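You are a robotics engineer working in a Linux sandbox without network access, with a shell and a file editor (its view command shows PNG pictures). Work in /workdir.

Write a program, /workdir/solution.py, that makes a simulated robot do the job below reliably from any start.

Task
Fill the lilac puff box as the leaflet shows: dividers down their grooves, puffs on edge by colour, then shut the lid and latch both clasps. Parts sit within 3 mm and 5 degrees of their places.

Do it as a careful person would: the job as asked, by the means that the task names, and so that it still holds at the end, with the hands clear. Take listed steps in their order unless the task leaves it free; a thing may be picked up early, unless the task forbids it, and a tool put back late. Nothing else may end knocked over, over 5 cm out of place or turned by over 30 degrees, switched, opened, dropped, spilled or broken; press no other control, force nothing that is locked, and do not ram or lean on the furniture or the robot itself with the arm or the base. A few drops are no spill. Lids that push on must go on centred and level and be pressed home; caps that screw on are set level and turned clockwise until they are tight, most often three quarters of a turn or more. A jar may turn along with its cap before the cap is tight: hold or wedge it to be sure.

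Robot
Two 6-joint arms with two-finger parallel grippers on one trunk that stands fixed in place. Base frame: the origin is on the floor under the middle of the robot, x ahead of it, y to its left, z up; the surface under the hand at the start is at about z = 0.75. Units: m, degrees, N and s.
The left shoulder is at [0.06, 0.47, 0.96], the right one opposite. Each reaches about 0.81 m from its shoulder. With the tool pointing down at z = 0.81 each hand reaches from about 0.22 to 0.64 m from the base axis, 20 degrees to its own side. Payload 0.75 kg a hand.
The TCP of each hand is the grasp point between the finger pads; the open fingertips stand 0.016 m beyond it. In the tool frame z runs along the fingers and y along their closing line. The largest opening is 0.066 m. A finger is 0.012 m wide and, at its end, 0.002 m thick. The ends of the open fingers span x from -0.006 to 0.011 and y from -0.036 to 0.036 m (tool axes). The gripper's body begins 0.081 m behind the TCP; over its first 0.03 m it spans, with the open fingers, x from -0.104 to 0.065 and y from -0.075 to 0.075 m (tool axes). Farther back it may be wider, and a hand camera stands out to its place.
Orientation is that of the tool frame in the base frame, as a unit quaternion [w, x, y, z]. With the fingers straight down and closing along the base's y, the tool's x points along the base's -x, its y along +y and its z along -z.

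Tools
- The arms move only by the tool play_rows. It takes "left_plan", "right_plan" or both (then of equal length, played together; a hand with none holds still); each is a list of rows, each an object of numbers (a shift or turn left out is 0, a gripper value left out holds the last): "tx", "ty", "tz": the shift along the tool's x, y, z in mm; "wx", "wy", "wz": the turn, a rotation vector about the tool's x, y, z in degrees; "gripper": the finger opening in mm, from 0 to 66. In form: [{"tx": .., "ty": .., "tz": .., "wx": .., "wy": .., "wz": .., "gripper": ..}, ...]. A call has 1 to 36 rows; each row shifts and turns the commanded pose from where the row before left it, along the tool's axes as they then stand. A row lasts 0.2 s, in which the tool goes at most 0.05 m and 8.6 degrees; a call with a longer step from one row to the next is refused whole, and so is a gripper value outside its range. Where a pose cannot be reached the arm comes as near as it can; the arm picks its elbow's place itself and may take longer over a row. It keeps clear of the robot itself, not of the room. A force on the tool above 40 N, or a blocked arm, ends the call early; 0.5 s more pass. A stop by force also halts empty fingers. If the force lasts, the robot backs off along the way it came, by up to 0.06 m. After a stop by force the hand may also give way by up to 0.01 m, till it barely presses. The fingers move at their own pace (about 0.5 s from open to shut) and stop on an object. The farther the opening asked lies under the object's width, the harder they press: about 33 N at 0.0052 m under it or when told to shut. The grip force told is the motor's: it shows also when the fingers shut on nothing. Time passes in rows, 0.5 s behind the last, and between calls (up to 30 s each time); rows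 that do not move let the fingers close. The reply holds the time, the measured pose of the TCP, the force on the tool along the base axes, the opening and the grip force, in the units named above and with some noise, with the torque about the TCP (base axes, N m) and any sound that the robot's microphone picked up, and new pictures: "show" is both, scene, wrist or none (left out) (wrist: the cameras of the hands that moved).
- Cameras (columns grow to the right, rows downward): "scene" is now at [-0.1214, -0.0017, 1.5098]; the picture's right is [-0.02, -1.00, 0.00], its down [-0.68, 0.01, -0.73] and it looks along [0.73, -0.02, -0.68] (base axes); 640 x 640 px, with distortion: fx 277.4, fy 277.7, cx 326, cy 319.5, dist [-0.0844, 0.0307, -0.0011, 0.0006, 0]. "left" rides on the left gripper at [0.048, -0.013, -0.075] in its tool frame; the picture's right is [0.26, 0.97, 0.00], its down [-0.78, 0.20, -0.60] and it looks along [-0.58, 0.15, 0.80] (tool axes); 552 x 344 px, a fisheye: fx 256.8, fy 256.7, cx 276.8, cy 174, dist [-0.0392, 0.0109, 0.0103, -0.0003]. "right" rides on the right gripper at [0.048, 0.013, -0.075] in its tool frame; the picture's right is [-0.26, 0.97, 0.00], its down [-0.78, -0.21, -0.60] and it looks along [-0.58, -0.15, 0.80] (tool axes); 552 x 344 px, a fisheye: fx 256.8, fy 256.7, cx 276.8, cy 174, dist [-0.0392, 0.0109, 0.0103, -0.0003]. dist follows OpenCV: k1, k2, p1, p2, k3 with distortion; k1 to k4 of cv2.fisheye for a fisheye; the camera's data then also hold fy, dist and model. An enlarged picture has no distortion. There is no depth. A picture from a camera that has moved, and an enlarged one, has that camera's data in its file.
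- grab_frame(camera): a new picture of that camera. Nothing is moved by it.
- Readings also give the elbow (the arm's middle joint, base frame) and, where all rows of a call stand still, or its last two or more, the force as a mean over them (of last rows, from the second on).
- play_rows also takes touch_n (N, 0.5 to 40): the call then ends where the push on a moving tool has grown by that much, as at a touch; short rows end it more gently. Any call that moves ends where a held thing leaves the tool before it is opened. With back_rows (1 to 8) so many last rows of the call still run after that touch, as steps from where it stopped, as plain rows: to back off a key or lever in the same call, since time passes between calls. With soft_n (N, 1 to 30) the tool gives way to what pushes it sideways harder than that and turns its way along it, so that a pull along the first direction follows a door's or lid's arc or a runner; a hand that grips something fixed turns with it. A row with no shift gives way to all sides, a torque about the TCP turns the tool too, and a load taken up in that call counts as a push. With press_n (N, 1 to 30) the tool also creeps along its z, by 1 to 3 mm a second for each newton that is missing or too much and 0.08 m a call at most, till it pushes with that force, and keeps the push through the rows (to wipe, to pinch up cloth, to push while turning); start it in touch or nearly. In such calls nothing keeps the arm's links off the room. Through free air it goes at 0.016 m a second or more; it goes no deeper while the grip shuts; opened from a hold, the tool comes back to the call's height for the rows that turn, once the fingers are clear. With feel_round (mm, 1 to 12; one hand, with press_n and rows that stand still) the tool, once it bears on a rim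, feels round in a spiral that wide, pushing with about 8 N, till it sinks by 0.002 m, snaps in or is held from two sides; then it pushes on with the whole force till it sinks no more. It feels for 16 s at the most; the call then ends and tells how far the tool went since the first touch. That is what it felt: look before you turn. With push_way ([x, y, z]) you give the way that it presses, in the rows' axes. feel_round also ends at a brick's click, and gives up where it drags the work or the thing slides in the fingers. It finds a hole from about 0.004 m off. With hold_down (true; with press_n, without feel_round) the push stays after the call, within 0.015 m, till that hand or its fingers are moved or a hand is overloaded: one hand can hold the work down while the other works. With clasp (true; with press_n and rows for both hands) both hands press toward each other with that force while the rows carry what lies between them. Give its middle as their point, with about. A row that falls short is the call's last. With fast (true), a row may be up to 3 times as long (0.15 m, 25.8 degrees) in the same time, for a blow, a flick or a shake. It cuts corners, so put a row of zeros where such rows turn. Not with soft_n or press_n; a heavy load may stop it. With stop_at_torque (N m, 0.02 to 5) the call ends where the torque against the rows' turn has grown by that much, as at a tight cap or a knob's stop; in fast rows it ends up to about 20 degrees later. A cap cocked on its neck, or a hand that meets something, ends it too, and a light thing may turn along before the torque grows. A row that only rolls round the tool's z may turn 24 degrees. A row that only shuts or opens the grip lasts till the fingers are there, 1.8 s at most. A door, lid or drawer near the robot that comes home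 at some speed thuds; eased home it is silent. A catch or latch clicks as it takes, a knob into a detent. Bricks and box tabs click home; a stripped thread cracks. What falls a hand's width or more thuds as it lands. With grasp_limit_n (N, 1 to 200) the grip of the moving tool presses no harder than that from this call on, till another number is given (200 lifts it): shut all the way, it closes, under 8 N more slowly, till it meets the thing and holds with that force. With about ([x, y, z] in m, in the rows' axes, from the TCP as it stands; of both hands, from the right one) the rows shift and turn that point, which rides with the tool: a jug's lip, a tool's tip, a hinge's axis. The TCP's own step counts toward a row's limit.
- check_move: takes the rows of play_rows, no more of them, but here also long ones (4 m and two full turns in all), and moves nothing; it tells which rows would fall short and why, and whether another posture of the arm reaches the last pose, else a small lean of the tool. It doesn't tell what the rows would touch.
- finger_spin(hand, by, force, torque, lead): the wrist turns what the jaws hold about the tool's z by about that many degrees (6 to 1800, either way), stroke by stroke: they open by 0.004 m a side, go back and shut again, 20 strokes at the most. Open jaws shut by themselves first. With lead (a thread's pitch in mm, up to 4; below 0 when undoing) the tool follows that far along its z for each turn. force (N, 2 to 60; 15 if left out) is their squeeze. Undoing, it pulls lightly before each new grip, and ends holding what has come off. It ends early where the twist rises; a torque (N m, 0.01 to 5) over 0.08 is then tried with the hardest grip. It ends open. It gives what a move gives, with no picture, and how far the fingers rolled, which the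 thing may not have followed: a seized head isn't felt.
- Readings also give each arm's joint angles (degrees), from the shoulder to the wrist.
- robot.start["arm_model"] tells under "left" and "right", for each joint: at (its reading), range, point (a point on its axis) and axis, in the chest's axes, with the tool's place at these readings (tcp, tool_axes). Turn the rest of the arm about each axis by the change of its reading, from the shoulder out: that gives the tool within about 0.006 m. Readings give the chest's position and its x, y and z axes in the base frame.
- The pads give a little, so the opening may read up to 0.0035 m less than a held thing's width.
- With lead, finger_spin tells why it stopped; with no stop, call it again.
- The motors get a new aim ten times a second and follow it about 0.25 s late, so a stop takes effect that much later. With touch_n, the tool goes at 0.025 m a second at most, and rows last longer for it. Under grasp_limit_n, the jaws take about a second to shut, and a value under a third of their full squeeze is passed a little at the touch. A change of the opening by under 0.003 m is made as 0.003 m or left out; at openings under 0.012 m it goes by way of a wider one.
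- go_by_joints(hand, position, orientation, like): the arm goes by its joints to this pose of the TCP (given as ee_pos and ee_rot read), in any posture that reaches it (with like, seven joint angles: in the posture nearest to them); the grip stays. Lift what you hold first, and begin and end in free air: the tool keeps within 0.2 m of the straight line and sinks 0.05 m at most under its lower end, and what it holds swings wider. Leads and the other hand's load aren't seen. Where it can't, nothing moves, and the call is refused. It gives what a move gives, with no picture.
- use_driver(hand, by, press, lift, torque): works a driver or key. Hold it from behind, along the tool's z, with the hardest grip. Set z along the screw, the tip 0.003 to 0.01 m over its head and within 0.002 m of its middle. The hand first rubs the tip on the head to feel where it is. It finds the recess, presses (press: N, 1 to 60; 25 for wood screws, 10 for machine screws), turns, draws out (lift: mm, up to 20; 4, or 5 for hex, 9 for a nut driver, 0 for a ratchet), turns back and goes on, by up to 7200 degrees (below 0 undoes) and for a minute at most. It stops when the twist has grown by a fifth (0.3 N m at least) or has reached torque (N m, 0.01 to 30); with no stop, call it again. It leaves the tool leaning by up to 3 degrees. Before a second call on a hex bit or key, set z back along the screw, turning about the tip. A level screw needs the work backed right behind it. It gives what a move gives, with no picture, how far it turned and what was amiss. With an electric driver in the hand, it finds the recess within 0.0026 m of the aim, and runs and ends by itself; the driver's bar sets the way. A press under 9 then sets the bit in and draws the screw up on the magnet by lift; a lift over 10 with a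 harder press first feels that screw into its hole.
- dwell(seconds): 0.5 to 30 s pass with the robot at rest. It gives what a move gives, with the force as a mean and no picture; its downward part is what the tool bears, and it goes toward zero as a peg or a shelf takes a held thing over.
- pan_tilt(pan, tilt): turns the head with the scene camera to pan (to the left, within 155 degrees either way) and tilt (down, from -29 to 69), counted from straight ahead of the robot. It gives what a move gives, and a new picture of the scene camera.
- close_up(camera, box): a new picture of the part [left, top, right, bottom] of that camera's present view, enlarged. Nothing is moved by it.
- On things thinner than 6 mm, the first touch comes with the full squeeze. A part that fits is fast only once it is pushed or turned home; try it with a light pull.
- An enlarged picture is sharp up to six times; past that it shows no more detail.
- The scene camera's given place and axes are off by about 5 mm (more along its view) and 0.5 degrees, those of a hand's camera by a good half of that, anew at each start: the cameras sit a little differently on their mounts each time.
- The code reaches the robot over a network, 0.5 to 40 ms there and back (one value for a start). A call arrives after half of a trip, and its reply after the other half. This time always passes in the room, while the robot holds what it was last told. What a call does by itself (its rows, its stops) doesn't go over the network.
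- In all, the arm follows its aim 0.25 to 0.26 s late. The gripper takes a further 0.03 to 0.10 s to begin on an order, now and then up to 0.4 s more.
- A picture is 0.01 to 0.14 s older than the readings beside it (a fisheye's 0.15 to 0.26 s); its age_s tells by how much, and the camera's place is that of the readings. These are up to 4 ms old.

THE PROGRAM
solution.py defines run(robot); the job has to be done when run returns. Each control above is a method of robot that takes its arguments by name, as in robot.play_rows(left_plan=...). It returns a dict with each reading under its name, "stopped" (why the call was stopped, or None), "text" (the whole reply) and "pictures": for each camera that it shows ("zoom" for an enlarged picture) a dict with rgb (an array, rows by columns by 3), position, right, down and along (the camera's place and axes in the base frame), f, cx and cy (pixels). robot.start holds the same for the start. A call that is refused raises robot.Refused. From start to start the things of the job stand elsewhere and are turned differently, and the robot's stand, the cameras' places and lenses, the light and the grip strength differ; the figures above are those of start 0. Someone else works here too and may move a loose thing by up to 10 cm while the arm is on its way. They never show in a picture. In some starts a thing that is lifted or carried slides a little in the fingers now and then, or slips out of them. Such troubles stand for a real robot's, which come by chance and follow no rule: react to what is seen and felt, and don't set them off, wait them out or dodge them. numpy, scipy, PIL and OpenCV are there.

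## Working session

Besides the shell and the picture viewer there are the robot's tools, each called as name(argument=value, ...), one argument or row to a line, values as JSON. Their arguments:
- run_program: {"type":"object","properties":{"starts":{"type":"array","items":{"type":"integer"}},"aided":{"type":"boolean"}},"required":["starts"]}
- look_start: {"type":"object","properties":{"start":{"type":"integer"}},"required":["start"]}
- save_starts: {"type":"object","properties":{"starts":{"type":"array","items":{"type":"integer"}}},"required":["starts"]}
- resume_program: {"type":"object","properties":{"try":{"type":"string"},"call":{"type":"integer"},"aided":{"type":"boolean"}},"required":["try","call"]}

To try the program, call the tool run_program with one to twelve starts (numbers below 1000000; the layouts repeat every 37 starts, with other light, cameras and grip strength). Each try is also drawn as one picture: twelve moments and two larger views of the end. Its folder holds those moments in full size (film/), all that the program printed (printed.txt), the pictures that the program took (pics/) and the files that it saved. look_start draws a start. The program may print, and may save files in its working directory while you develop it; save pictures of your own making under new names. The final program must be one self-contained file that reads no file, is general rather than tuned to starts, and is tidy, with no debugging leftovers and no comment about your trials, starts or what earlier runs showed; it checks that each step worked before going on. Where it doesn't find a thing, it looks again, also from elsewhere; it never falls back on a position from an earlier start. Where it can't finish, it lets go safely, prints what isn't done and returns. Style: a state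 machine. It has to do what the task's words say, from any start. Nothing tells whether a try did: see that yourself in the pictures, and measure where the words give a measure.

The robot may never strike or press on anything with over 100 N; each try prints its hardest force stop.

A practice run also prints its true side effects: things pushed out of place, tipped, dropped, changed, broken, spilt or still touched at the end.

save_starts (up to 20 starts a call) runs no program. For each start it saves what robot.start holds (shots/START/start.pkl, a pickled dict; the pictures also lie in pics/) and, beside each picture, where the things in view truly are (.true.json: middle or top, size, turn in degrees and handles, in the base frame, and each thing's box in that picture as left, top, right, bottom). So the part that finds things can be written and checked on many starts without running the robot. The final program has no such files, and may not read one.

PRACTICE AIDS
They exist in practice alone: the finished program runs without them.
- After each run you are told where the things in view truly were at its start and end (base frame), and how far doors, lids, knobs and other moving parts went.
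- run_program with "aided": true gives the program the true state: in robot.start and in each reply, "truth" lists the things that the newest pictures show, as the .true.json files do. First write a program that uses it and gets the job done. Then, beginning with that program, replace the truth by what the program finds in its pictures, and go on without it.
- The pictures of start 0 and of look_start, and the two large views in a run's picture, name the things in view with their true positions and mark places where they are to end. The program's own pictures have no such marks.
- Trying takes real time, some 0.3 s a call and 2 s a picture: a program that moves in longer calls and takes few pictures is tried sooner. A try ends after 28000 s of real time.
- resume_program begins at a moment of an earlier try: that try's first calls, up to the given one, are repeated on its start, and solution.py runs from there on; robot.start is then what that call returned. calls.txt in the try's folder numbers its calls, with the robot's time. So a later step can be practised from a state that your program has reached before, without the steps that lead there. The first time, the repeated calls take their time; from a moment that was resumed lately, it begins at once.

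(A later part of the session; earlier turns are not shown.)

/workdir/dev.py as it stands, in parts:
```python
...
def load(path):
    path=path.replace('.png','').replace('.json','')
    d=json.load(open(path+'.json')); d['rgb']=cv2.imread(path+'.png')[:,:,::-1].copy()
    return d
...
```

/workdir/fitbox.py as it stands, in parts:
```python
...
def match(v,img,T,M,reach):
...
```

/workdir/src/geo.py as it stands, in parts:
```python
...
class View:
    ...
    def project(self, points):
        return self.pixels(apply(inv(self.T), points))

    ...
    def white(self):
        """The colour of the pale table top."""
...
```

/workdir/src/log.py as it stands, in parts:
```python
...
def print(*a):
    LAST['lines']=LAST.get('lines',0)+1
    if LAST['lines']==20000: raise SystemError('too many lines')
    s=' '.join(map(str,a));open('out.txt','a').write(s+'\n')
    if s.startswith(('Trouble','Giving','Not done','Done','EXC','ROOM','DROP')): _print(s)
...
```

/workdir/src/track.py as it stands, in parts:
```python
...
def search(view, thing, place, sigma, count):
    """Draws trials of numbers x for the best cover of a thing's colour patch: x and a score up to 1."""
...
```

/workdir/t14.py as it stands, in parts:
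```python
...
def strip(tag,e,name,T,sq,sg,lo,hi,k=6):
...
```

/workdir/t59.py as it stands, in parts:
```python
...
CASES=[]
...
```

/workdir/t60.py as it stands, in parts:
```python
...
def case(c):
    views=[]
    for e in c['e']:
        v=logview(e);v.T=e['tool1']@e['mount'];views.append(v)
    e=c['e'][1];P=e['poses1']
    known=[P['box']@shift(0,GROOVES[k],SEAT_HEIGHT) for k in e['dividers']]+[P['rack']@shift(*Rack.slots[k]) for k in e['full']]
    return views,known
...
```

```bash
cd /workdir && for s in 23 33 34 36 215 202 242 282 295 298 227 25; do echo "== $s"; grep TRACE runs/049_start$s/out.txt | uniq | cut -c1-130; done
```

```text
== 23
TRACE shut_lid box [415.  43. 779.] -15.9 tilt 0 div 1.1 puffs 1 2 1 2 2 2 3 1 1 2 mean 1.5
TRACE latch box [412.  30. 779.] -19.8 tilt 0 div 0.2 puffs -0 -0 1 -0 1 1 2 -0 -1 0 mean 0.3
TRACE latch box [421.  23. 779.] -21.0 tilt 0 div 1.0 puffs 2 2 1 1 2 2 2 1 -0 0 mean 1.3
TRACE latch box [427.  22. 779.] -19.6 tilt 0 div 0.9 puffs 1 2 1 1 2 1 2 0 -1 -1 mean 0.8
TRACE latch box [434.  23. 779.] -18.2 tilt 0 div 0.4 puffs 1 1 1 0 1 0 1 -0 -1 -1 mean 0.3
TRACE latch box [440.  27. 779.] -17.6 tilt 0 div 0.2 puffs 0 1 0 -0 1 -0 -0 -1 -2 -2 mean -0.3
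TRACE finish box [440.  27. 779.] -17.6 tilt 0 div 0.2 puffs 0 1 0 -0 1 -0 -0 -1 -2 -2 mean -0.3
== 33
TRACE shut_lid box [477. 150. 779.] 7.5 tilt 0 div 0.9 puffs 0 1 2 3 2 3 -1 1 -0 0 mean 1.1
TRACE latch box [482. 141. 779.] 3.7 tilt 0 div 0.7 puffs -0 1 2 2 2 2 -1 1 -1 0 mean 0.8
TRACE latch box [492. 137. 779.] 2.6 tilt 0 div 0.5 puffs -1 1 1 2 1 2 -1 0 -1 -1 mean 0.5
TRACE latch box [501. 131. 779.] 3.3 tilt 0 div 0.1 puffs -1 -0 1 2 1 2 -2 0 -1 -0 mean 0.0
TRACE finish box [501. 131. 779.] 3.3 tilt 0 div 0.1 puffs -1 -0 1 2 1 2 -2 0 -1 -0 mean 0.0
== 34
TRACE shut_lid box [410. 155. 779.] -2.4 tilt 0 div 1.1 puffs 1 -0 2 2 2 1 0 1 1 -0 mean 1.0
TRACE latch box [413. 145. 779.] -6.6 tilt 0 div 0.9 puffs 1 -0 1 2 1 1 0 1 2 1 mean 1.0
TRACE latch box [420. 143. 779.] -7.3 tilt 0 div 1.2 puffs 2 0 2 2 2 2 1 1 1 0 mean 1.4
TRACE latch box [428. 147. 779.] -6.7 tilt 0 div 0.7 puffs 0 -1 1 1 1 1 1 1 1 -0 mean 0.6
TRACE finish box [428. 147. 779.] -6.7 tilt 0 div 0.7 puffs 0 -1 1 1 1 1 1 1 1 -0 mean 0.6
== 36
TRACE shut_lid box [387. 108. 779.] 4.7 tilt 0 div 0.5 puffs 1 0 1 -0 1 0 1 1 1 -0 mean 0.6
TRACE latch box [389.  97. 779.] 1.4 tilt 0 div 0.3 puffs 1 0 2 0 1 0 1 1 1 0 mean 0.8
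TRACE latch box [397.  89. 779.] 0.5 tilt 0 div 0.7 puffs 1 1 2 0 1 0 1 2 1 0 mean 0.9
TRACE latch box [408.  98. 779.] 2.0 tilt 0 div -0.3 puffs -1 -1 -1 -1 -1 -2 -2 -1 -1 -2 mean -1.1
TRACE finish box [408.  98. 779.] 2.0 tilt 0 div -0.3 puffs -1 -1 -1 -1 -1 -2 -2 -1 -1 -2 mean -1.1
== 215
TRACE shut_lid box [401.   0. 779.] 9.4 tilt 0 div 0.8 puffs 0 -1 0 -1 1 1 1 1 1 2 mean 0.6
TRACE latch box [407. -13. 779.] 4.7 tilt 0 div 0.1 puffs 1 -1 0 -0 1 0 -0 0 -1 1 mean 0.1
TRACE latch box [418. -22. 779.] 3.0 tilt 0 div 0.5 puffs -2 -2 -1 -2 -0 -0 -1 -1 -1 1 mean -0.9
TRACE latch box [428. -14. 779.] 4.5 tilt 0 div -0.1 puffs -2 -2 -2 -3 -1 -1 -1 -1 -2 0 mean -1.4
TRACE finish box [428. -14. 779.] 4.5 tilt 0 div -0.1 puffs -2 -2 -2 -3 -1 -1 -1 -1 -2 0 mean -1.4
== 202
TRACE shut_lid box [430.  81. 779.] 1.2 tilt 0 div 0.7 puffs -1 -1 -1 0 2 0 1 -1 2 0 mean 0.1
TRACE latch box [433.  70. 779.] -2.2 tilt 0 div 0.7 puffs -1 -0 0 -0 2 0 0 -1 1 -0 mean 0.2
TRACE latch box [443.  64. 779.] -3.1 tilt 0 div 0.3 puffs -2 -1 -0 -0 1 0 -0 -1 1 0 mean -0.2
TRACE latch box [450.  70. 779.] -2.5 tilt 0 div 0.5 puffs -1 -1 -0 -1 2 0 1 -1 1 0 mean 0.0
TRACE finish box [450.  70. 779.] -2.5 tilt 0 div 0.5 puffs -1 -1 -0 -1 2 0 1 -1 1 0 mean 0.0
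== 242
TRACE shut_lid box [395.  74. 779.] -0.8 tilt 0 div 0.9 puffs 0 1 2 2 1 1 0 0 1 -1 mean 0.7
TRACE latch box [397.  62. 779.] -4.9 tilt 0 div 0.3 puffs -1 -2 1 1 1 -0 0 -1 -0 -1 mean -0.2
TRACE latch box [404.  57. 779.] -5.5 tilt 0 div 1.0 puffs -1 -1 2 2 2 1 0 1 0 0 mean 0.6
TRACE latch box [410.  63. 779.] -4.9 tilt 0 div 0.4 puffs -0 -1 1 1 1 1 0 -0 -0 -1 mean 0.2
TRACE finish box [410.  63. 779.] -4.9 tilt 0 div 0.4 puffs -0 -1 1 1 1 1 0 -0 -0 -1 mean 0.2
== 282
TRACE shut_lid box [414.  47. 779.] -17.0 tilt 0 div 0.5 puffs -0 -1 1 1 2 0 1 2 1 1 mean 0.8
TRACE latch box [414.  37. 779.] -20.3 tilt 0 div 0.4 puffs -0 0 1 0 1 1 1 1 0 0 mean 0.7
TRACE latch box [422.  32. 779.] -21.1 tilt 0 div -0.2 puffs -0 -0 1 -0 1 -0 0 1 -1 -1 mean 0.1
TRACE latch box [425.  33. 779.] -20.6 tilt 0 div 0.1 puffs -1 -1 1 -0 1 -0 -0 0 -1 -1 mean -0.1
TRACE finish box [425.  33. 779.] -20.6 tilt 0 div 0.1 puffs -1 -1 1 -0 1 -0 -0 0 -1 -1 mean -0.1
== 295
TRACE shut_lid box [384. 110. 779.] 3.7 tilt 0 div 0.1 puffs -1 -1 -0 -0 1 -0 -1 1 -1 2 mean 0.0
TRACE latch box [388.  99. 779.] -0.9 tilt 0 div 0.3 puffs 1 0 1 1 2 1 0 1 1 2 mean 1.1
TRACE latch box [397.  92. 779.] -1.4 tilt 0 div 0.3 puffs 1 0 1 0 2 1 -1 1 -1 2 mean 0.7
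TRACE latch box [404.  99. 779.] -0.9 tilt 0 div 0.3 puffs 0 0 1 -0 1 1 0 1 -0 2 mean 0.6
TRACE finish box [404.  99. 779.] -0.9 tilt 0 div 0.3 puffs 0 0 1 -0 1 1 0 1 -0 2 mean 0.6
== 298
TRACE shut_lid box [400.  71. 779.] -5.3 tilt 0 div -0.0 puffs -1 -1 1 -0 0 -0 -2 1 0 2 mean -0.0
TRACE latch box [401.  63. 779.] -8.3 tilt 0 div 0.4 puffs 1 0 1 1 1 0 -1 2 0 2 mean 0.6
TRACE latch box [409.  55. 779.] -9.7 tilt 0 div 0.4 puffs 0 0 1 0 1 1 -1 1 1 2 mean 0.7
TRACE latch box [418.  62. 779.] -8.7 tilt 0 div -0.1 puffs -1 -1 0 -1 -1 -1 -2 -0 -2 0 mean -0.8
TRACE finish box [418.  62. 779.] -8.7 tilt 0 div -0.1 puffs -1 -1 0 -1 -1 -1 -2 -0 -2 0 mean -0.8
== 227
TRACE shut_lid box [457. 122. 779.] 14.1 tilt 0 div 0.2 puffs -0 0 1 -1 -0 1 1 1 1 2 mean 0.6
TRACE latch box [463. 111. 779.] 9.5 tilt 0 div 0.1 puffs -1 -0 0 -1 0 1 1 1 2 2 mean 0.4
TRACE latch box [470. 109. 779.] 9.5 tilt 0 div 0.7 puffs 1 1 1 -1 0 2 1 2 2 2 mean 0.9
TRACE latch box [475. 112. 779.] 10.1 tilt 0 div 0.3 puffs -0 -0 1 -1 0 1 1 1 2 2 mean 0.6
TRACE finish box [475. 112. 779.] 10.1 tilt 0 div 0.3 puffs -0 -0 1 -1 0 1 1 1 2 2 mean 0.6
== 25
TRACE shut_lid box [506. 152. 779.] 6.0 tilt 0 div 0.3 puffs 1 -0 -0 1 0 1 1 1 -0 0 mean 0.4
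TRACE latch box [510. 144. 779.] 2.8 tilt 0 div 0.5 puffs 1 -0 1 1 0 2 1 1 0 0 mean 0.7
TRACE latch box [523. 138. 779.] 0.8 tilt 0 div 0.3 puffs -0 -2 -1 -0 -1 1 1 0 0 -0 mean -0.2
TRACE latch box [533. 130. 779.] 2.2 tilt 0 div 0.5 puffs -0 -0 -0 0 0 1 0 1 -0 -1 mean 0.1
TRACE finish box [533. 130. 779.] 2.2 tilt 0 div 0.5 puffs -0 -0 -0 0 0 1 0 1 -0 -1 mean 0.1
```

```bash
cd /workdir && for d in runs/0[2-4]*; do [ -f $d/out.txt ] || continue; if grep -q "DROP" $d/out.txt; then continue; fi; n=$(grep -c "STATE seat_divider" $d/out.txt); p=$(grep -c "STATE seat_puff" $d/out.txt); a=$(grep -c "divider has left" $d/out.txt); b=$(grep -c "puff has left" $d/out.txt); echo "$d $n $p $a $b"; done | awk '{N+=$2;P+=$3;A+=$4;B+=$5; if($4+$5>0)print} END{print "div carries",N,"puff carries",P,"div out",A,"puff out",B, "runs", NR}'; python t58.py 042 049 2>/dev/null | head -6; grep -B3 "has left" runs/049_start{23,202,282,227}/out.txt | grep "STATE\|stopped" | cut -c1-220
```

```text
runs/024_start2 5 8 0 1
runs/042_start15 5 13 0 1
runs/042_start29 7 13 0 1
runs/049_start202 5 13 0 1
runs/049_start227 5 13 0 1
runs/049_start23 6 18 0 2
runs/049_start282 7 13 0 1
div carries 367 puff carries 559 div out 0 puff out 8 runs 85
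230 puffs
   all 230 seen [ 0.05 -0.08] [0.76 0.66] true [-0.11 -0.15] [0.97 0.8 ] diff [-0.16 -0.07] [0.74 0.51] pre-seen 0.51 0.68 slope [np.float64(0.83), np.float64(0.95)]
  left 194 seen [ 0.08 -0.08] [0.77 0.67] true [-0.05 -0.17] [0.97 0.8 ] diff [-0.13 -0.09] [0.71 0.48] pre-seen 0.47 0.67 slope [np.float64(0.87), np.float64(0.94)]
 right 36 seen [-0.08 -0.06] [0.72 0.55] true [-0.42 -0.06] [0.92 0.84] diff [-0.34  0.  ] [0.88 0.63] pre-seen 0.75 0.68 slope [np.float64(0.57), np.float64(1.0)]
  even 115 seen [0.11 0.02] [0.77 0.62] true [-0.06 -0.08] [0.98 0.82] diff [-0.17 -0.1 ] [0.73 0.53] pre-seen 0.49 0.68 slope [np.float64(0.86), np.float64(1.0)]
   odd 115 seen [ 0.   -0.18] [0.76 0.68] true [-0.15 -0.23] [0.96 0.78] diff [-0.15 -0.05] [0.75 0.49] pre-seen 0.54 0.68 slope [np.float64(0.8), np.float64(0.91)]
runs/049_start23/out.txt-STATE seat_puff call 674 t 958 goal 9
runs/049_start23/out.txt-  stopped stopped in row 10 (right hand): the held thing left the tool; the commanded pose is now the measured one
runs/049_start23/out.txt-  stopped stopped in row 6 (left hand): the held thing left the tool; the commanded pose is now the measured one
runs/049_start202/out.txt-  stopped stopped in row 5 (left hand): the held thing left the tool; the commanded pose is now the measured one
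runs/049_start282/out.txt-STATE seat_puff call 526 t 776 goal 6
runs/049_start282/out.txt-  stopped stopped in row 11 (left hand): the held thing left the tool; the commanded pose is now the measured one
runs/049_start227/out.txt-STATE seat_puff call 436 t 629 goal 4
runs/049_start227/out.txt-  stopped stopped in row 5 (left hand): the held thing left the tool; the commanded pose is now the measured one
```

```bash
cd /workdir && grep -h "^Trouble" runs/0[2-4]*/out.txt | sed 's/\(brown\|purple\|pink\|yellow\|green\|blue\) //; s/[0-9.]\+/N/g' | cut -c1-110 | sort | uniq -c | sort -rn | head -30; python - <<'E'
import glob,re,numpy as np
for f in sorted(glob.glob('/workdir/runs/0[3-4]*/out.txt')):
    for l in open(f):
        m=re.search(r'(box|rack|tray) ok.*moved \[([^\]]*)\]',l)
        if m:
            v=np.array(m.group(2).split(),float)
            if np.hypot(*v[:2])>19: print(f.split('/')[-2],l[:110].strip())
E
```

```text
    303 Trouble: the right arm cannot reach [ N -N  N]
    233 Trouble the rack does not show from above
     47 Trouble: the box does not show from above
     43 Trouble: the puff has left the fingers
     22 Trouble: the left arm was stopped: stopped in row N (left hand): the force on the tool passed its limit at N N
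     15 Trouble: the offered puff does not show
     12 Trouble: the box is not where it was
     10 Trouble: the rack does not show from above
     10 Trouble: the puff leaves the fingers no room
     10 Trouble: the left arm cannot reach [N N N]
      9 Trouble: the rack is not where it was
      9 Trouble: the fingers shut on no puff in the box
      5 Trouble: no puff shows in its slot
      3 Trouble: divider N has failed N times
      2 Trouble: the tray is not where it was
      2 Trouble: the tray does not show from above
      2 Trouble: the fingers shut on no puff in the tray
      2 Trouble: the fingers shut on no puff in the hand-over
      2 Trouble the right arm cannot reach [N N N]
      2 Trouble the box is not where it was
      1 Trouble: the right arm was stopped: stopped in row N (left hand): the held thing left the tool; the commanded 
      1 Trouble: the left arm cannot reach [N  N N]
      1 Trouble: DROP [-N N N] [N N N ] base [N N N] [ N  N -N]
      1 Trouble: DROP [-N N N ] [N N N] base [N  N N ] [ N   N  N]
      1 Trouble: DROP [-N N N ] [N N N] base [N   N N ] [ N   N  -N]
      1 Trouble: DROP [-N N N ] [ N   N  -N] base [N N N ] [ N   N  N]
      1 Trouble: DROP [ -N N N] [-N  N  N] base [N N N] [ -N   N -N]
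      1 Trouble: DROP [ -N N  N ] [N N N] base [N N  N ] [  N    N  -N]
      1 Trouble: DROP [ -N  N N] [N N N] base [N  N N] [ N  N -N]
      1 Trouble: DROP [  N -N  N] [-N  N -N] base [N -N N] [-N  N  N]
030_start10 0 l box ok {'wide': True} s 0.90 n 171 moved [18.9 17.  -1.3] tip [-59.4  32.7 219.9] [  3.1 -14.7  -0.3]
030_start10 1 l rack ok {'wide': True} s 1.00 n 182 moved [12.9 14.9 -1. ] tip [-11.4 -14.2 222.1] [ -0.1 -10.2   1.3]
030_start10 9 r box ok {'wide': True} s 0.97 n 175 moved [-14.9 -18.8  -0.2] tip [-35.5 -61.3 221.7] [ -1.3 -10.    1.9]
030_start10 20 l box ok {'wide': True} s 0.86 n 143 moved [13.  20.3  0. ] tip [-68.4  28.6 226.7] [-0.  -9.9  0.2]
030_start10 32 l box ok {'wide': True} s 0.90 n 134 moved [16.7 21.4 -0.5] tip [-70.2  12.5 219. ] [ 0.3 -8.7 -0.4]
030_start14 1 l rack ok {'wide': True} s 1.00 n 160 moved [-20.9   7.2   0. ] tip [ 22.   -4.5 223.2] [-0.4 -9.9  0.6]
030_start14 44 r tray ok {'wide': True} s 0.86 n 178 moved [-18.   -8.6  -0.9] tip [ 19.2   8.3 221.9] [ -1.2 -10.4   3.
030_start26 139 l box ok {'wide': True} s 0.75 n 124 moved [ 8.2 17.9  2.6] tip [-47.9  65.7 127.2] [  7.2 -23.9 -92.9]
030_start27 9 r box ok {'wide': True} s 0.94 n 120 moved [-30.2  -5.2   0. ] tip [-86.6 -52.9 218.2] [-2.  -7.6 -0.3]
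030_start27 20 l box ok {'wide': True} s 0.87 n 159 moved [30.5  9.4 -0.2] tip [-44.7  30.1 224.2] [-0.2 -9.7  0.5]
030_start5 167 l box ok {'wide': True} s 0.91 n 187 moved [-17.5 -11.4  -1.9] tip [ 18.5   7.8 220.8] [-0.5 -9.9  1.9]
030_start5 173 r box ok {'wide': True} s 0.74 n 114 moved [15.  14.5 -0.5] tip [-52.4 -92.1 128.3] [ -8.1 -24.5  91. ]
034_start35 7 r box ok {'wide': True} s 0.58 n 103 moved [17.6  8.   2.4] tip [-58.7 -80.5 125.2] [ -7.2 -23.1  88.9]
035_start14 1 l rack ok {'wide': True} s 1.00 n 154 moved [-23.9   0.4   0.2] tip [ 24.8   4.5 222.3] [ -0.2 -10.2   0.5
035_start14 32 r tray ok {'wide': True} s 0.86 n 176 moved [-20.2  -6.7  -0.9] tip [ 20.9  10.4 225. ] [ -1.  -10.3   3.
035_start28 8 r box ok {'wide': True} s 0.90 n 149 moved [-11.5 -16.6   0. ] tip [-60.7 -20.6 213.9] [ -3.  -13.    1.6]
035_start28 164 l box ok {'wide': True} s 0.75 n 153 moved [ 8.2 25.2  2.5] tip [-47.3  55.7 125.9] [  6.  -22.  -93.4]
036_start12 0 l box ok {'wide': True} s 0.99 n 160 moved [ 5.1 20.8 -0.3] tip [ -2.4 -21.1 221. ] [ -0.8 -13.3   0.3]
036_start12 1 l rack ok {'wide': True} s 1.00 n 182 moved [ 3.7 18.8  0. ] tip [ -6.4 -16.2 220.9] [  0. -10.  -0.]
036_start17 92 r box ok {'wide': True} s 0.90 n 123 moved [ 20.5 -28.7  -6.4] tip [-84.7 -83.8 221.4] [-1.3 -9.5  6.9]
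036_start20 69 r box ok {'wide': True} s 0.92 n 145 moved [ -1.7 -28.7   0.9] tip [-46.6 -45.  221.1] [  0.3 -10.6  -1.4
037_start12 0 l box ok {'wide': True} s 0.99 n 159 moved [ 5.1 19.8 -0.3] tip [ -4.8 -21.  219.7] [ -0.6 -13.2   0.1]
037_start12 34 l box ok {'wide': True} s 0.94 n 169 moved [ 4.3 20.9 -1.3] tip [ -6.9 -24.7 222.2] [-1.4 -9.3  1.7]
037_start3 80 l box ok {'wide': True} s 0.88 n 173 moved [-21.2   9.3   1.5] tip [ 17.1  -8.4 220.5] [-0.5 -9.9 -1.5]
038_start12 0 l box ok {'wide': True} s 0.99 n 157 moved [ 4.6 20.9 -0.3] tip [ -2.6 -22.1 220.4] [ -0.8 -13.4   0.2]
038_start12 1 l rack ok {'wide': True} s 0.99 n 181 moved [ 4.2 18.6  0.1] tip [ -7.  -15.2 221.4] [  0.2 -10.    0.3]
038_start3 56 l box ok {'wide': True} s 0.88 n 156 moved [-52.2  -1.3   5.4] tip [ 47.4  -7.5 220.1] [-0.2 -9.4 -6. ]
039_start12 0 l box ok {'wide': True} s 0.99 n 156 moved [ 4.6 21.1 -0.3] tip [ -6.4 -22.8 220.6] [ -0.9 -13.2   0. ]
040_start14 1 l rack ok {'wide': True} s 1.00 n 155 moved [-25.3  -0.1   0.1] tip [ 25.2   4.4 224.3] [ -0.3 -10.    0.7
042_start21 1 l rack ok {'wide': True} s 1.00 n 163 moved [-20.5   7.2   0.4] tip [ 22.2  -4.9 222.8] [-0.3 -9.8 -0.2]
042_start21 14 l rack ok {'wide': True} s 1.00 n 151 moved [-19.6   4.6   1.3] tip [ 20.5  -8.4 224.8] [ -1.1 -10.1  -1.
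042_start24 166 l box ok {'wide': True} s 0.91 n 159 moved [ 4.3 21.6  4.4] tip [-39.5  57.3 126.9] [  5.1 -22.9 -94.9]
042_start24 169 r box ok {'wide': True} s 0.82 n 150 moved [ -4.5 -22.2  -0.7] tip [-38.7 -53.5 125.8] [ -5.6 -21.6  91.
042_start29 38 r tray ok {'wide': True} s 0.90 n 213 moved [11.3 20.1 -0.2] tip [-12.8 -22.4 217.9] [-0.8 -4.7 -0.9]
042_start31 170 l box ok {'wide': True} s 0.69 n 74 moved [ 9.  18.5  1.2] tip [-48.6 -86.3 124.7] [  6.3 -21.7 -91.1]
042_start31 171 l box ok {'wide': True} s 0.93 n 96 moved [ -1.6 -24.1   0.3] tip [-38.3 -47.1 126.2] [  6.2 -22.1 -90.5
042_start4 1 l rack ok {'wide': True} s 1.00 n 172 moved [-12.   16.8  -0.1] tip [ 14.1 -17.8 221.3] [ -0.6 -10.2   0.1
048_start4 1 l rack ok {'wide': True} s 1.00 n 172 moved [-12.  17.  -0.] tip [ 13.9 -17.5 221.4] [ -0.6 -10.3   0.1]
049_start202 205 l box ok {'wide': True} s 0.85 n 163 moved [  5.  -18.4  -3.9] tip [-50.9  90.  131.9] [  6.7 -22.4 -87.
049_start295 1 l rack ok {'wide': True} s 1.00 n 163 moved [-22.3   2.6   0.8] tip [ 22.6  -6.7 220.9] [-0.3 -9.6 -1.1]
```

```bash
cd /workdir && python - <<'E'
import glob,re,json,numpy as np
for f in sorted(glob.glob('/workdir/runs/0[3-4]*/out.txt')):
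    s=int(f.split('start')[1].split('/')[0])%37
    tj=glob.glob('/workdir/shots/%d/pics/*scene*.true.json'%s)
    t=json.load(open(tj[0]));t=t['things'] if isinstance(t,dict) else t
    b=[x['centre'] for x in t if 'box' in x['name']];d=[x['centre'] for x in t if x['name']=='divider'];p=[x['centre'] for x in t if 'cushion' in x['name']]
    want={'box':b and np.mean(b,0),'rack':len(d)==5 and np.mean(d,0),'tray':len(p)==10 and np.mean(p,0)}
    o=[]
    for l in open(f):
        m=re.match(r'\s+survey (\w+) \[([^\]]*)\]',l)
        if m and want[m.group(1)] is not False and len(np.atleast_1d(want[m.group(1)]))==3:
            v=np.array(m.group(2).split(),float)[:2]-1000*want[m.group(1)][:2]
            if np.hypot(*v)>32:o.append((m.group(1),v.round()))
    if o: print(f.split('/')[-2],o[:4])
E
```

```text
035_start10 [('box', array([32., 24.]))]
035_start2 [('box', array([-37.,   9.]))]
040_start25 [('rack', array([-106., -610.]))]
```

```bash
cd /workdir && cat t60.py r60.sh; sed -n 1,60p t59.py; cat src/p9.py; cat lib.py
```

```text
from t59 import *
import time
HALF=Divider.half
CORNERS=np.array([(-1,0,-1),(1,0,-1),(1,0,1),(-1,0,1)])*HALF
def grain(v):
    ch=np.dstack([v.shade,1.5*v.tint]);gy,gx=np.gradient(cv2.GaussianBlur(ch,(0,0),0.8),axis=(0,1))
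    g=np.nan_to_num(np.dstack([(gx*gx-gy*gy).sum(2),2*(gx*gy).sum(2)]))
    g=g/(np.linalg.norm(g,axis=2,keepdims=True)+FAINT**2)
    return g.astype(np.float32)
FAINT=0.015;WD=14
def maps(v,known,sig):
    if not hasattr(v,'g'):
        v.g=grain(v)
        for P in known: cv2.polylines(v.g,[np.rint(v.project(apply(P,CORNERS))).astype(np.int32)],True,(0,0),7)
        v.plain=np.nan_to_num(np.exp(-np.sum((v.tint/0.12)**2,2)),nan=0.4).astype(np.float32)
    g=cv2.GaussianBlur(v.g,(0,0),sig)*max(1,sig/1.5);g/=np.maximum(np.linalg.norm(g,axis=2,keepdims=True),1)
    return np.dstack([g,cv2.GaussianBlur(v.plain,(0,0),sig)])
S=np.array([0.1,0.3,0.5,0.7,0.9],np.float32)
W=np.array([(a*b,(1-a)*b,(1-a)*(1-b),a*(1-b)) for a in(0.15,0.5,0.85) for b in(0.25,0.75)],np.float32)
def score(views,M,R,p,parts=False):
    pts=(CORNERS@R.transpose(0,2,1)+p[:,None]);E=0;I=0
    for v,m in zip(views,M):
        c=v.project(pts).astype(np.float32);d=np.roll(c,-1,1)-c
        e=sample(m,c[:,:,None]+S[:,None]*d[:,:,None],0.0).mean(2);L=np.sum(d*d,2)+1e-6
        a,b=c[:,2]-c[:,0],c[:,3]-c[:,1];wd=np.abs(a[:,0]*b[:,1]-a[:,1]*b[:,0])/2/np.sqrt(L.max(1))
        E=E+(e[...,0]*(d[...,1]**2-d[...,0]**2)-2*e[...,1]*d[...,0]*d[...,1])/L*np.clip(wd/WD,0.4,1)[:,None]
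        I=I+sample(m,W@c,0.4)[...,2].mean(1)
    E=E/len(views);I=I/len(views)
    if parts: return E,I
    return E.mean(1)*(0.3+0.7*I)
def draw_(place,n):
    kind=RANDOM.random((3,n))
    lean=np.where(kind[0]<0.4,90+8*RANDOM.normal(size=n),np.where(kind[0]<0.7,4*RANDOM.normal(size=n),RANDOM.uniform(-90,90,n)))
    pitch=np.where(kind[1]<0.6,4*RANDOM.normal(size=n),RANDOM.uniform(-90,90,n))
    yaw=np.where(kind[2]<np.abs(lean)/110+0.1,RANDOM.uniform(-180,180,n),yaw_of(place)+12*RANDOM.normal(size=n))
    R=Rot.from_euler('ZXY',np.column_stack([yaw,lean,pitch]),degrees=True).as_matrix()
    z=TABLE+np.abs(R[:,2])@HALF+RANDOM.choice([0.0,0.004,0.008,0.02,0.05],n)
    return R,np.column_stack([place[:2,3]+RANDOM.normal(size=(n,2))*RANDOM.choice([0.02,0.06],(n,1)),z])
def seek(views,place,known,avoid=(),rounds=20):
    def sc(M,R,p):
        s=score(views,M,R,p)
        for a in avoid: s=s*(np.linalg.norm(p-a,axis=1)>0.02)
        return s
    M=[maps(v,known,5) for v in views];A=[]
    for _ in range(rounds):
        R,p=draw_(place,30000);k=np.argsort(-sc(M,R,p))[:50];A.append((R[k],p[k]))
    R,p=(np.concatenate(a) for a in zip(*A))
    for sig,keep,reps in((5,1000,2),(3,300,3),(2,100,3),(1,30,4)):
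        M=[maps(v,known,sig) for v in views];k=np.argsort(-sc(M,R,p))[:keep];R,p=R[k],p[k];n=30000//keep
        for _ in range(reps):
            st=RANDOM.normal(size=(keep,n,6))*RANDOM.random((keep,n,1))*sig;st[:,0]=0;st=st.reshape(-1,6)
            R=Rot.from_rotvec(st[:,3:]*0.03).as_matrix()@np.repeat(R,n,0);p=np.repeat(p,n,0)+0.001*st[:,:3]
            s=sc(M,R,p).reshape(keep,n);k=s.argmax(1)+n*np.arange(keep);R,p=R[k],p[k]
    s=sc(M,R,p);k=s.argmax();far=np.linalg.norm(p-p[k],axis=1)>0.012
    return pose(R[k],p[k]),s[k],(s[far].max() if far.any() else 0),score(views,M,R[k:k+1],p[k:k+1],True)
def case(c):
    views=[]
    for e in c['e']:
        v=logview(e);v.T=e['tool1']@e['mount'];views.append(v)
    e=c['e'][1];P=e['poses1']
    known=[P['box']@shift(0,GROOVES[k],SEAT_HEIGHT) for k in e['dividers']]+[P['rack']@shift(*Rack.slots[k]) for k in e['full']]
    return views,known
def show(views,T,name):
    o=[]
    for v in views:
        im=np.clip(v.rgb[:,:,::-1]*(190/v.white.max()),0,255).astype(np.uint8).copy();uv=v.project(apply(T,CORNERS))
        cv2.polylines(im,[np.rint(uv*16).astype(np.int32)],True,(0,0,255),1,cv2.LINE_AA,4);o.append(im)
    cv2.imwrite(name,np.hstack(o))
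if __name__=='__main__':
  for n in map(int,sys.argv[1:]):
    c=CASES[n];views,known=case(c);t=time.time()
    T,s,s2,(E,I)=seek(views,c['place'],known,[x['centre'] for x in c['known']])
    err=min(np.linalg.norm(T[:3,3]-x['centre']) for x in c['odd'])*1000;show(views,T,'v/k%02d.jpg'%n)
    print(n,'err %.0f'%err,'BAD' if err>14 else '','s %.2f 2nd %.2f'%(s,s2),E[0],I,'ny %.2f'%abs(T[2,1]),'%.0fs'%(time.time()-t),flush=True)
(python $1 $(seq 0 20) > v/a.txt 2>&1 & python $1 $(seq 21 41) > v/b.txt 2>&1; wait); cat v/a.txt v/b.txt | grep -v "err [0-9]*  s"; echo ok: $(cat v/a.txt v/b.txt | grep  "err [0-9]*  s" | awk '{printf "%s:%s ",$1,$5}')
from lib import *
import re
CASES=[]
for f in sorted(glob.glob('runs/040*/cases.pkl')):
    r=f.split('/')[1];L=log(r+'/')
    for c in pickle.load(open(f,'rb')):
        c['run']=r;c['e']=[L[n] for n in c['nos']];CASES.append(c)
if __name__=='__main__':
  for n,c in enumerate(CASES):
    P=c['e'][0]['poses1'];o=''
    for x in c['odd']:
        th=min(('box','rack'),key=lambda k:np.linalg.norm(P[k][:2,3]-x['centre'][:2]));p=apply(inv(P[th]),x['centre'])*1000
        o+=' | %s %4.0f %4.0f z%3.0f yaw %4.0f tilt %d'%(th,*p,(x['yaw']-yaw_of(P[th])+180)%180-90,x['tilt'])
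    print(n,c['run'][9:],c['nos'][0],len(c['known']),o)

# dev: the fingers open by themselves now and then
def truth_now(robot):
    t=robot.grab_frame(camera='scene').get('truth',[]);return t['things'] if isinstance(t,dict) else t
def tell(robot,name,tag):
    B=LAST['things'][0].pose
    c=[x for x in truth_now(robot) if (x['name']=='divider' if name=='divider' else 'cushion' in x['name'] and name.split()[0] in x['name'])]
    print('   ',tag,name,[(tuple((apply(inv(B),x['centre'])*1000).round().astype(int).tolist()),round(x['yaw']-yaw_of(B)),x['tilt']) for x in c])
_send2=Arm.send
def _sendslip(a,rows,**k):
    if 'rng' not in LAST: LAST['rng']=np.random.default_rng(int(abs(a.robot.start['right_ee_pos'][0])*1e4)+SEED);LAST['drops']=0
    rng=LAST['rng']
    if a.part is not None and isinstance(a.part,DROP_KINDS) and LAST['state'] in DROP_STATES:
        if not hasattr(a.part,'fuse'): a.part.fuse=int(rng.integers(FUSE0,FUSE)) if rng.random()<DROP_P and LAST['drops']<MAX_DROPS else 10**6
        moving=[i for i,r in enumerate(rows) if 'wx' in r]
        if len(rows)>3 and a.part.fuse<len(moving) and not k and not any('gripper' in r for r in rows) and not (LAST['state']=='hand_over' and all(x.part for x in LAST['job'].arms)):
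            n=min(moving[a.part.fuse],32);a.part.fuse=10**6;LAST['drops']+=1
            rows=[dict(r) for r in (rows+[STILL]*3)[:n+3]];rows[n]['gripper']=min(66,1000*a.width+16);name=a.part.name
            a.robot.play_rows(**{a.name+'_plan':rows});a.robot.play_rows(**{a.name+'_plan':[{'gripper':0},STILL,STILL]})
            a.wait(1.0);a.lose_track();print('DROP',name,'in',LAST['state'],a.name,'at',fmt(inv(LAST['things'][0].pose)@a.tool@a.held));tell(a.robot,name,'lies')
            a.check_hold();return
        a.part.fuse-=min(len(moving),a.part.fuse)
    _send2(a,rows,**k)
Arm.send=_sendslip
_ji=Job.__init__
def _init(j,r): _ji(j,r);LAST['job']=j
Job.__init__=_init
_ps=Job.pick_stray
def _pick(j):
    name=j.strays[0].part.name;tell(j.robot,name,'before');r=_ps(j);tell(j.robot,name,'after');return r
Job.pick_stray=_pick
SEED=2;DROP_KINDS=(Divider,);DROP_P=0.7;FUSE0=3;FUSE=19;MAX_DROPS=5;DROP_STATES=('seat_divider',)
def probe(job):
    state=job.begin;known=[];cases=[]
    while state:
        if not job.rack.full and not any(a.part for a in job.arms): break
        try: state=state()
        except Strayed as s:
            for a in job.arms: a.recover()
            arm=job.use(min(job.arms,key=lambda a:apart(pose(p=shoulder(a.name)),s.place)));arm.rise(CRUISE);arm.grip(0.066);nos=[]
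            for d in(0.055,-0.055):
                job.peer(s.place@shift(y=d),0.26);v=job.view_of(s.place,0.9);e=_entry(arm,v);e['tool1']=arm.tool;e['poses1']={t.name:t.pose for t in LAST['things']};e['full']=set(job.rack.full);nos.append(v.no)
                cv2.imwrite('c%03d.jpg'%v.no,np.clip(v.rgb[:,:,::-1]*(190/v.white.max()),0,255).astype(np.uint8))
            for a in job.arms: job.park(a,far=True)
            t=[x for x in truth_now(job.robot) if x['name']=='divider' or 'box' in x['name']]
            B=job.box.pose
            odd=[x for x in t if x['name']=='divider' and all(np.linalg.norm(np.array(x['centre'])-k)>0.014 for k in [np.array(y['centre']) for y in known]+[job.groove(j)[:3,3] for j in job.box.dividers]+[apply(job.rack.pose,job.rack.slots[j]) for j in job.rack.full])]
            print('ODD',nos,[((apply(inv(B),x['centre'])*1000).round(),round(x['yaw']-yaw_of(B)),x['tilt']) for x in odd])
            cases.append(dict(nos=nos,place=s.place,odd=odd,known=list(known),truth=t));known+=odd;pickle.dump(cases,open('cases.pkl','wb'))
            state=job.choose
        except Trouble as t: print('Trouble',t);state=job.regroup
        except Stuck as t: print('Trouble stuck',t);break
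from dev import *
for f in('geo','track','things','arm','job'):exec(open(f'/workdir/src/{f}.py').read())
from mont import mont
np.set_printoptions(precision=2)
def logview(e,cast=None):
    rgb=e['rgb'] if 'rgb' in e else cv2.imdecode(e['jpg'],1)
    return View(dict(rgb=rgb,right=[1,0,0],down=[0,1,0],along=[0,0,1],position=[0,0,0],f=e['f'][0],cx=e['c'][0],cy=e['c'][1]),e.get('cast',cast))
def fmt(T): v=to_vec(T);return '%s %s'%((v[:3]*1000).round(1),np.degrees(v[3:]).round(1))
def fake(e):
    a=Arm.__new__(Arm);a.name=e['arm'];a.q=e['q'];a.base=e.get('base',np.eye(4));a.offset=e['offset'];a.mount=e['mount'];a.cast=e.get('cast');a.width=e['width'];a.offsets={'box':0,'rack':0,'tray':0};a.held=e.get('held0');a.part=None;return a
def log(r): return pickle.load(open(glob.glob(f'/workdir/runs/{r.rstrip("/") if r.endswith("/") else r+"*"}/log.pkl')[0],'rb'))
def zoom(v,P,r=40,s=5,lines=(),gain=None):
    u=v.pixels(P);x0,y0=int(u[0])-r,int(u[1])-r
    im=np.clip(v.rgb[:,:,::-1]*(gain or 200/v.white.max()),0,255).astype(np.uint8)
    M=np.float32([[s,0,-x0*s+(s-1)/2],[0,s,-y0*s+(s-1)/2]]);o=cv2.warpAffine(im,M,(2*r*s,2*r*s),flags=cv2.INTER_CUBIC)
    for L,c in lines:
        for p in v.pixels(L):
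            q=M@[*p,1]
            if abs(q).max()<3000: cv2.circle(o,(int(q[0]*16),int(q[1]*16)),18,c,-1,cv2.LINE_AA,4)
    return o
def scatter(x,y,cols,title='',size=(520,400)):
    im=np.full((size[1],size[0],3),255,np.uint8);x0,x1,y0,y1=x.min(),x.max(),y.min(),y.max()
    X=lambda v:int(40+(v-x0)/(x1-x0)*(size[0]-50));Y=lambda v:int(size[1]-20-(v-y0)/(y1-y0)*(size[1]-40))
    for lo,hi,ax in((x0,x1,0),(y0,y1,1)):
        st=min(s for s in(.001,.002,.005,.01,.02,.05,.1,.2,.5,1,2,5,10,20,50) if (hi-lo)/s<9)
        for v in np.arange(np.ceil(lo/st)*st,hi,st):
            cv2.line(im,*(((X(v),0),(X(v),size[1]-15)) if ax==0 else((35,Y(v)),(size[0],Y(v)))),(220,220,220));cv2.putText(im,'%g'%round(v,3),(X(v)-12,size[1]-3) if ax==0 else(0,Y(v)),0,0.38,(0,0,0))
    for a,b,c in zip(x,y,cols): cv2.circle(im,(X(a),Y(b)),2,c,-1)
    cv2.putText(im,title,(50,12),0,0.5,(0,0,0));return im
```

```bash
cd /workdir && python t59.py | cut -c1-100 && python - <<'E'
from t60 import *
o=[]
for n in (0,2,4,6,9,10):
    c=CASES[n];views,known=case(c);v=views[0]
    im=np.clip(v.rgb[:,:,::-1]*(200/v.white.max()),0,255).astype(np.uint8).copy()
    u=v.project(np.array(c['odd'][0]['centre']));cv2.circle(im,tuple(int(x) for x in u),3,(0,0,255),-1);cv2.putText(im,str(n),(5,20),0,0.7,(0,0,255),2);o.append(im);print(im.shape,v.f)
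cv2.imwrite('v/m.jpg',np.vstack([np.hstack(o[:3]),np.hstack(o[3:])]))
E
```

```text
0 1 4 0  | rack   31 -191 z  1 yaw   14 tilt 90
1 1 16 1  | box   -6  -92 z 55 yaw    1 tilt 130
2 1 20 2  | rack   -6   -3 z 35 yaw    0 tilt 0
3 1 24 3  | rack   -5   34 z 35 yaw    0 tilt 1
4 1 28 4  | rack   29   14 z 44 yaw   -0 tilt 45
5 10 4 0  | box  -31  141 z 22 yaw    2 tilt 37
6 10 8 1  | box    3   27 z  5 yaw  -90 tilt 90
7 10 13 2  | box   -3   12 z  8 yaw   12 tilt 90
8 10 24 3  | box    2   -0 z 36 yaw    1 tilt 0
9 10 28 4  | rack   27   11 z 25 yaw  -68 tilt 90
10 13 10 0  | rack    5  -37 z 44 yaw   -0 tilt 13
11 13 14 1  | rack   46 -130 z  6 yaw    1 tilt 101
12 13 18 2  | rack    3 -161 z  4 yaw  -11 tilt 97
13 13 22 3  | rack   15 -181 z  5 yaw  -12 tilt 83
14 14 4 0  | rack    5  -77 z 35 yaw   -1 tilt 1
15 14 18 1  | box   -3  -17 z 24 yaw   88 tilt 90
16 14 22 2  | rack    5   37 z 35 yaw   -0 tilt 1
17 14 26 3  | rack   13  -50 z 25 yaw   86 tilt 90
18 18 5 0  | box   -4  -83 z  5 yaw  -90 tilt 90
19 18 9 1  | rack    3  -44 z 35 yaw   -1 tilt 0
20 18 13 2  | rack   16 -132 z 15 yaw   -1 tilt 91
21 18 17 3  | rack    4   32 z 35 yaw   -1 tilt 3
22 2 17 0  | box   -3   -1 z 74 yaw   -1 tilt 13
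23 2 42 1  | rack    3   18 z 25 yaw    9 tilt 90 | box   -6    1 z  5 yaw   81 tilt 90
24 27 25 0  | box  -12    3 z  5 yaw   87 tilt 90
25 27 29 1  | rack    9   -6 z 35 yaw   -2 tilt 0
26 27 33 2  | box   99   28 z 55 yaw   88 tilt 89
27 27 37 3  | rack   11   13 z 40 yaw   -1 tilt 48
28 5 4 0  | rack   -2  -72 z 35 yaw    1 tilt 0
29 5 8 1  | rack   -2  -34 z 35 yaw    0 tilt 1
30 5 12 2  | rack   -3    6 z 35 yaw   -0 tilt 0
31 5 16 3  | rack   -3   43 z 35 yaw   -0 tilt 1
32 5 20 4  | rack   95  -58 z  6 yaw   90 tilt 83
33 6 29 0  | rack   16 -132 z  6 yaw    0 tilt 101
34 6 33 1  | rack   99 -140 z  4 yaw   40 tilt 97
35 7 17 0  | rack   -9  -35 z 35 yaw   -0 tilt 0
36 7 21 1  | rack   33 -120 z 16 yaw   -0 tilt 110
37 7 25 2  | rack  -11   41 z 35 yaw   -0 tilt 1
38 7 29 3  | box   61  170 z  1 yaw  -16 tilt 90
39 8 4 0  | rack    0  -73 z 35 yaw    1 tilt 0
40 8 8 1  | box    7  -17 z 33 yaw  -86 tilt 100
41 8 12 2  | box   74   38 z 57 yaw   90 tilt 92
(552, 552, 3) [188.3 188.3]
(552, 552, 3) [304.7 304.7]
(552, 552, 3) [305.4 305.4]
(552, 552, 3) [305.8 305.8]
(552, 552, 3) [293.9 293.9]
(552, 552, 3) [299.8 299.8]
```

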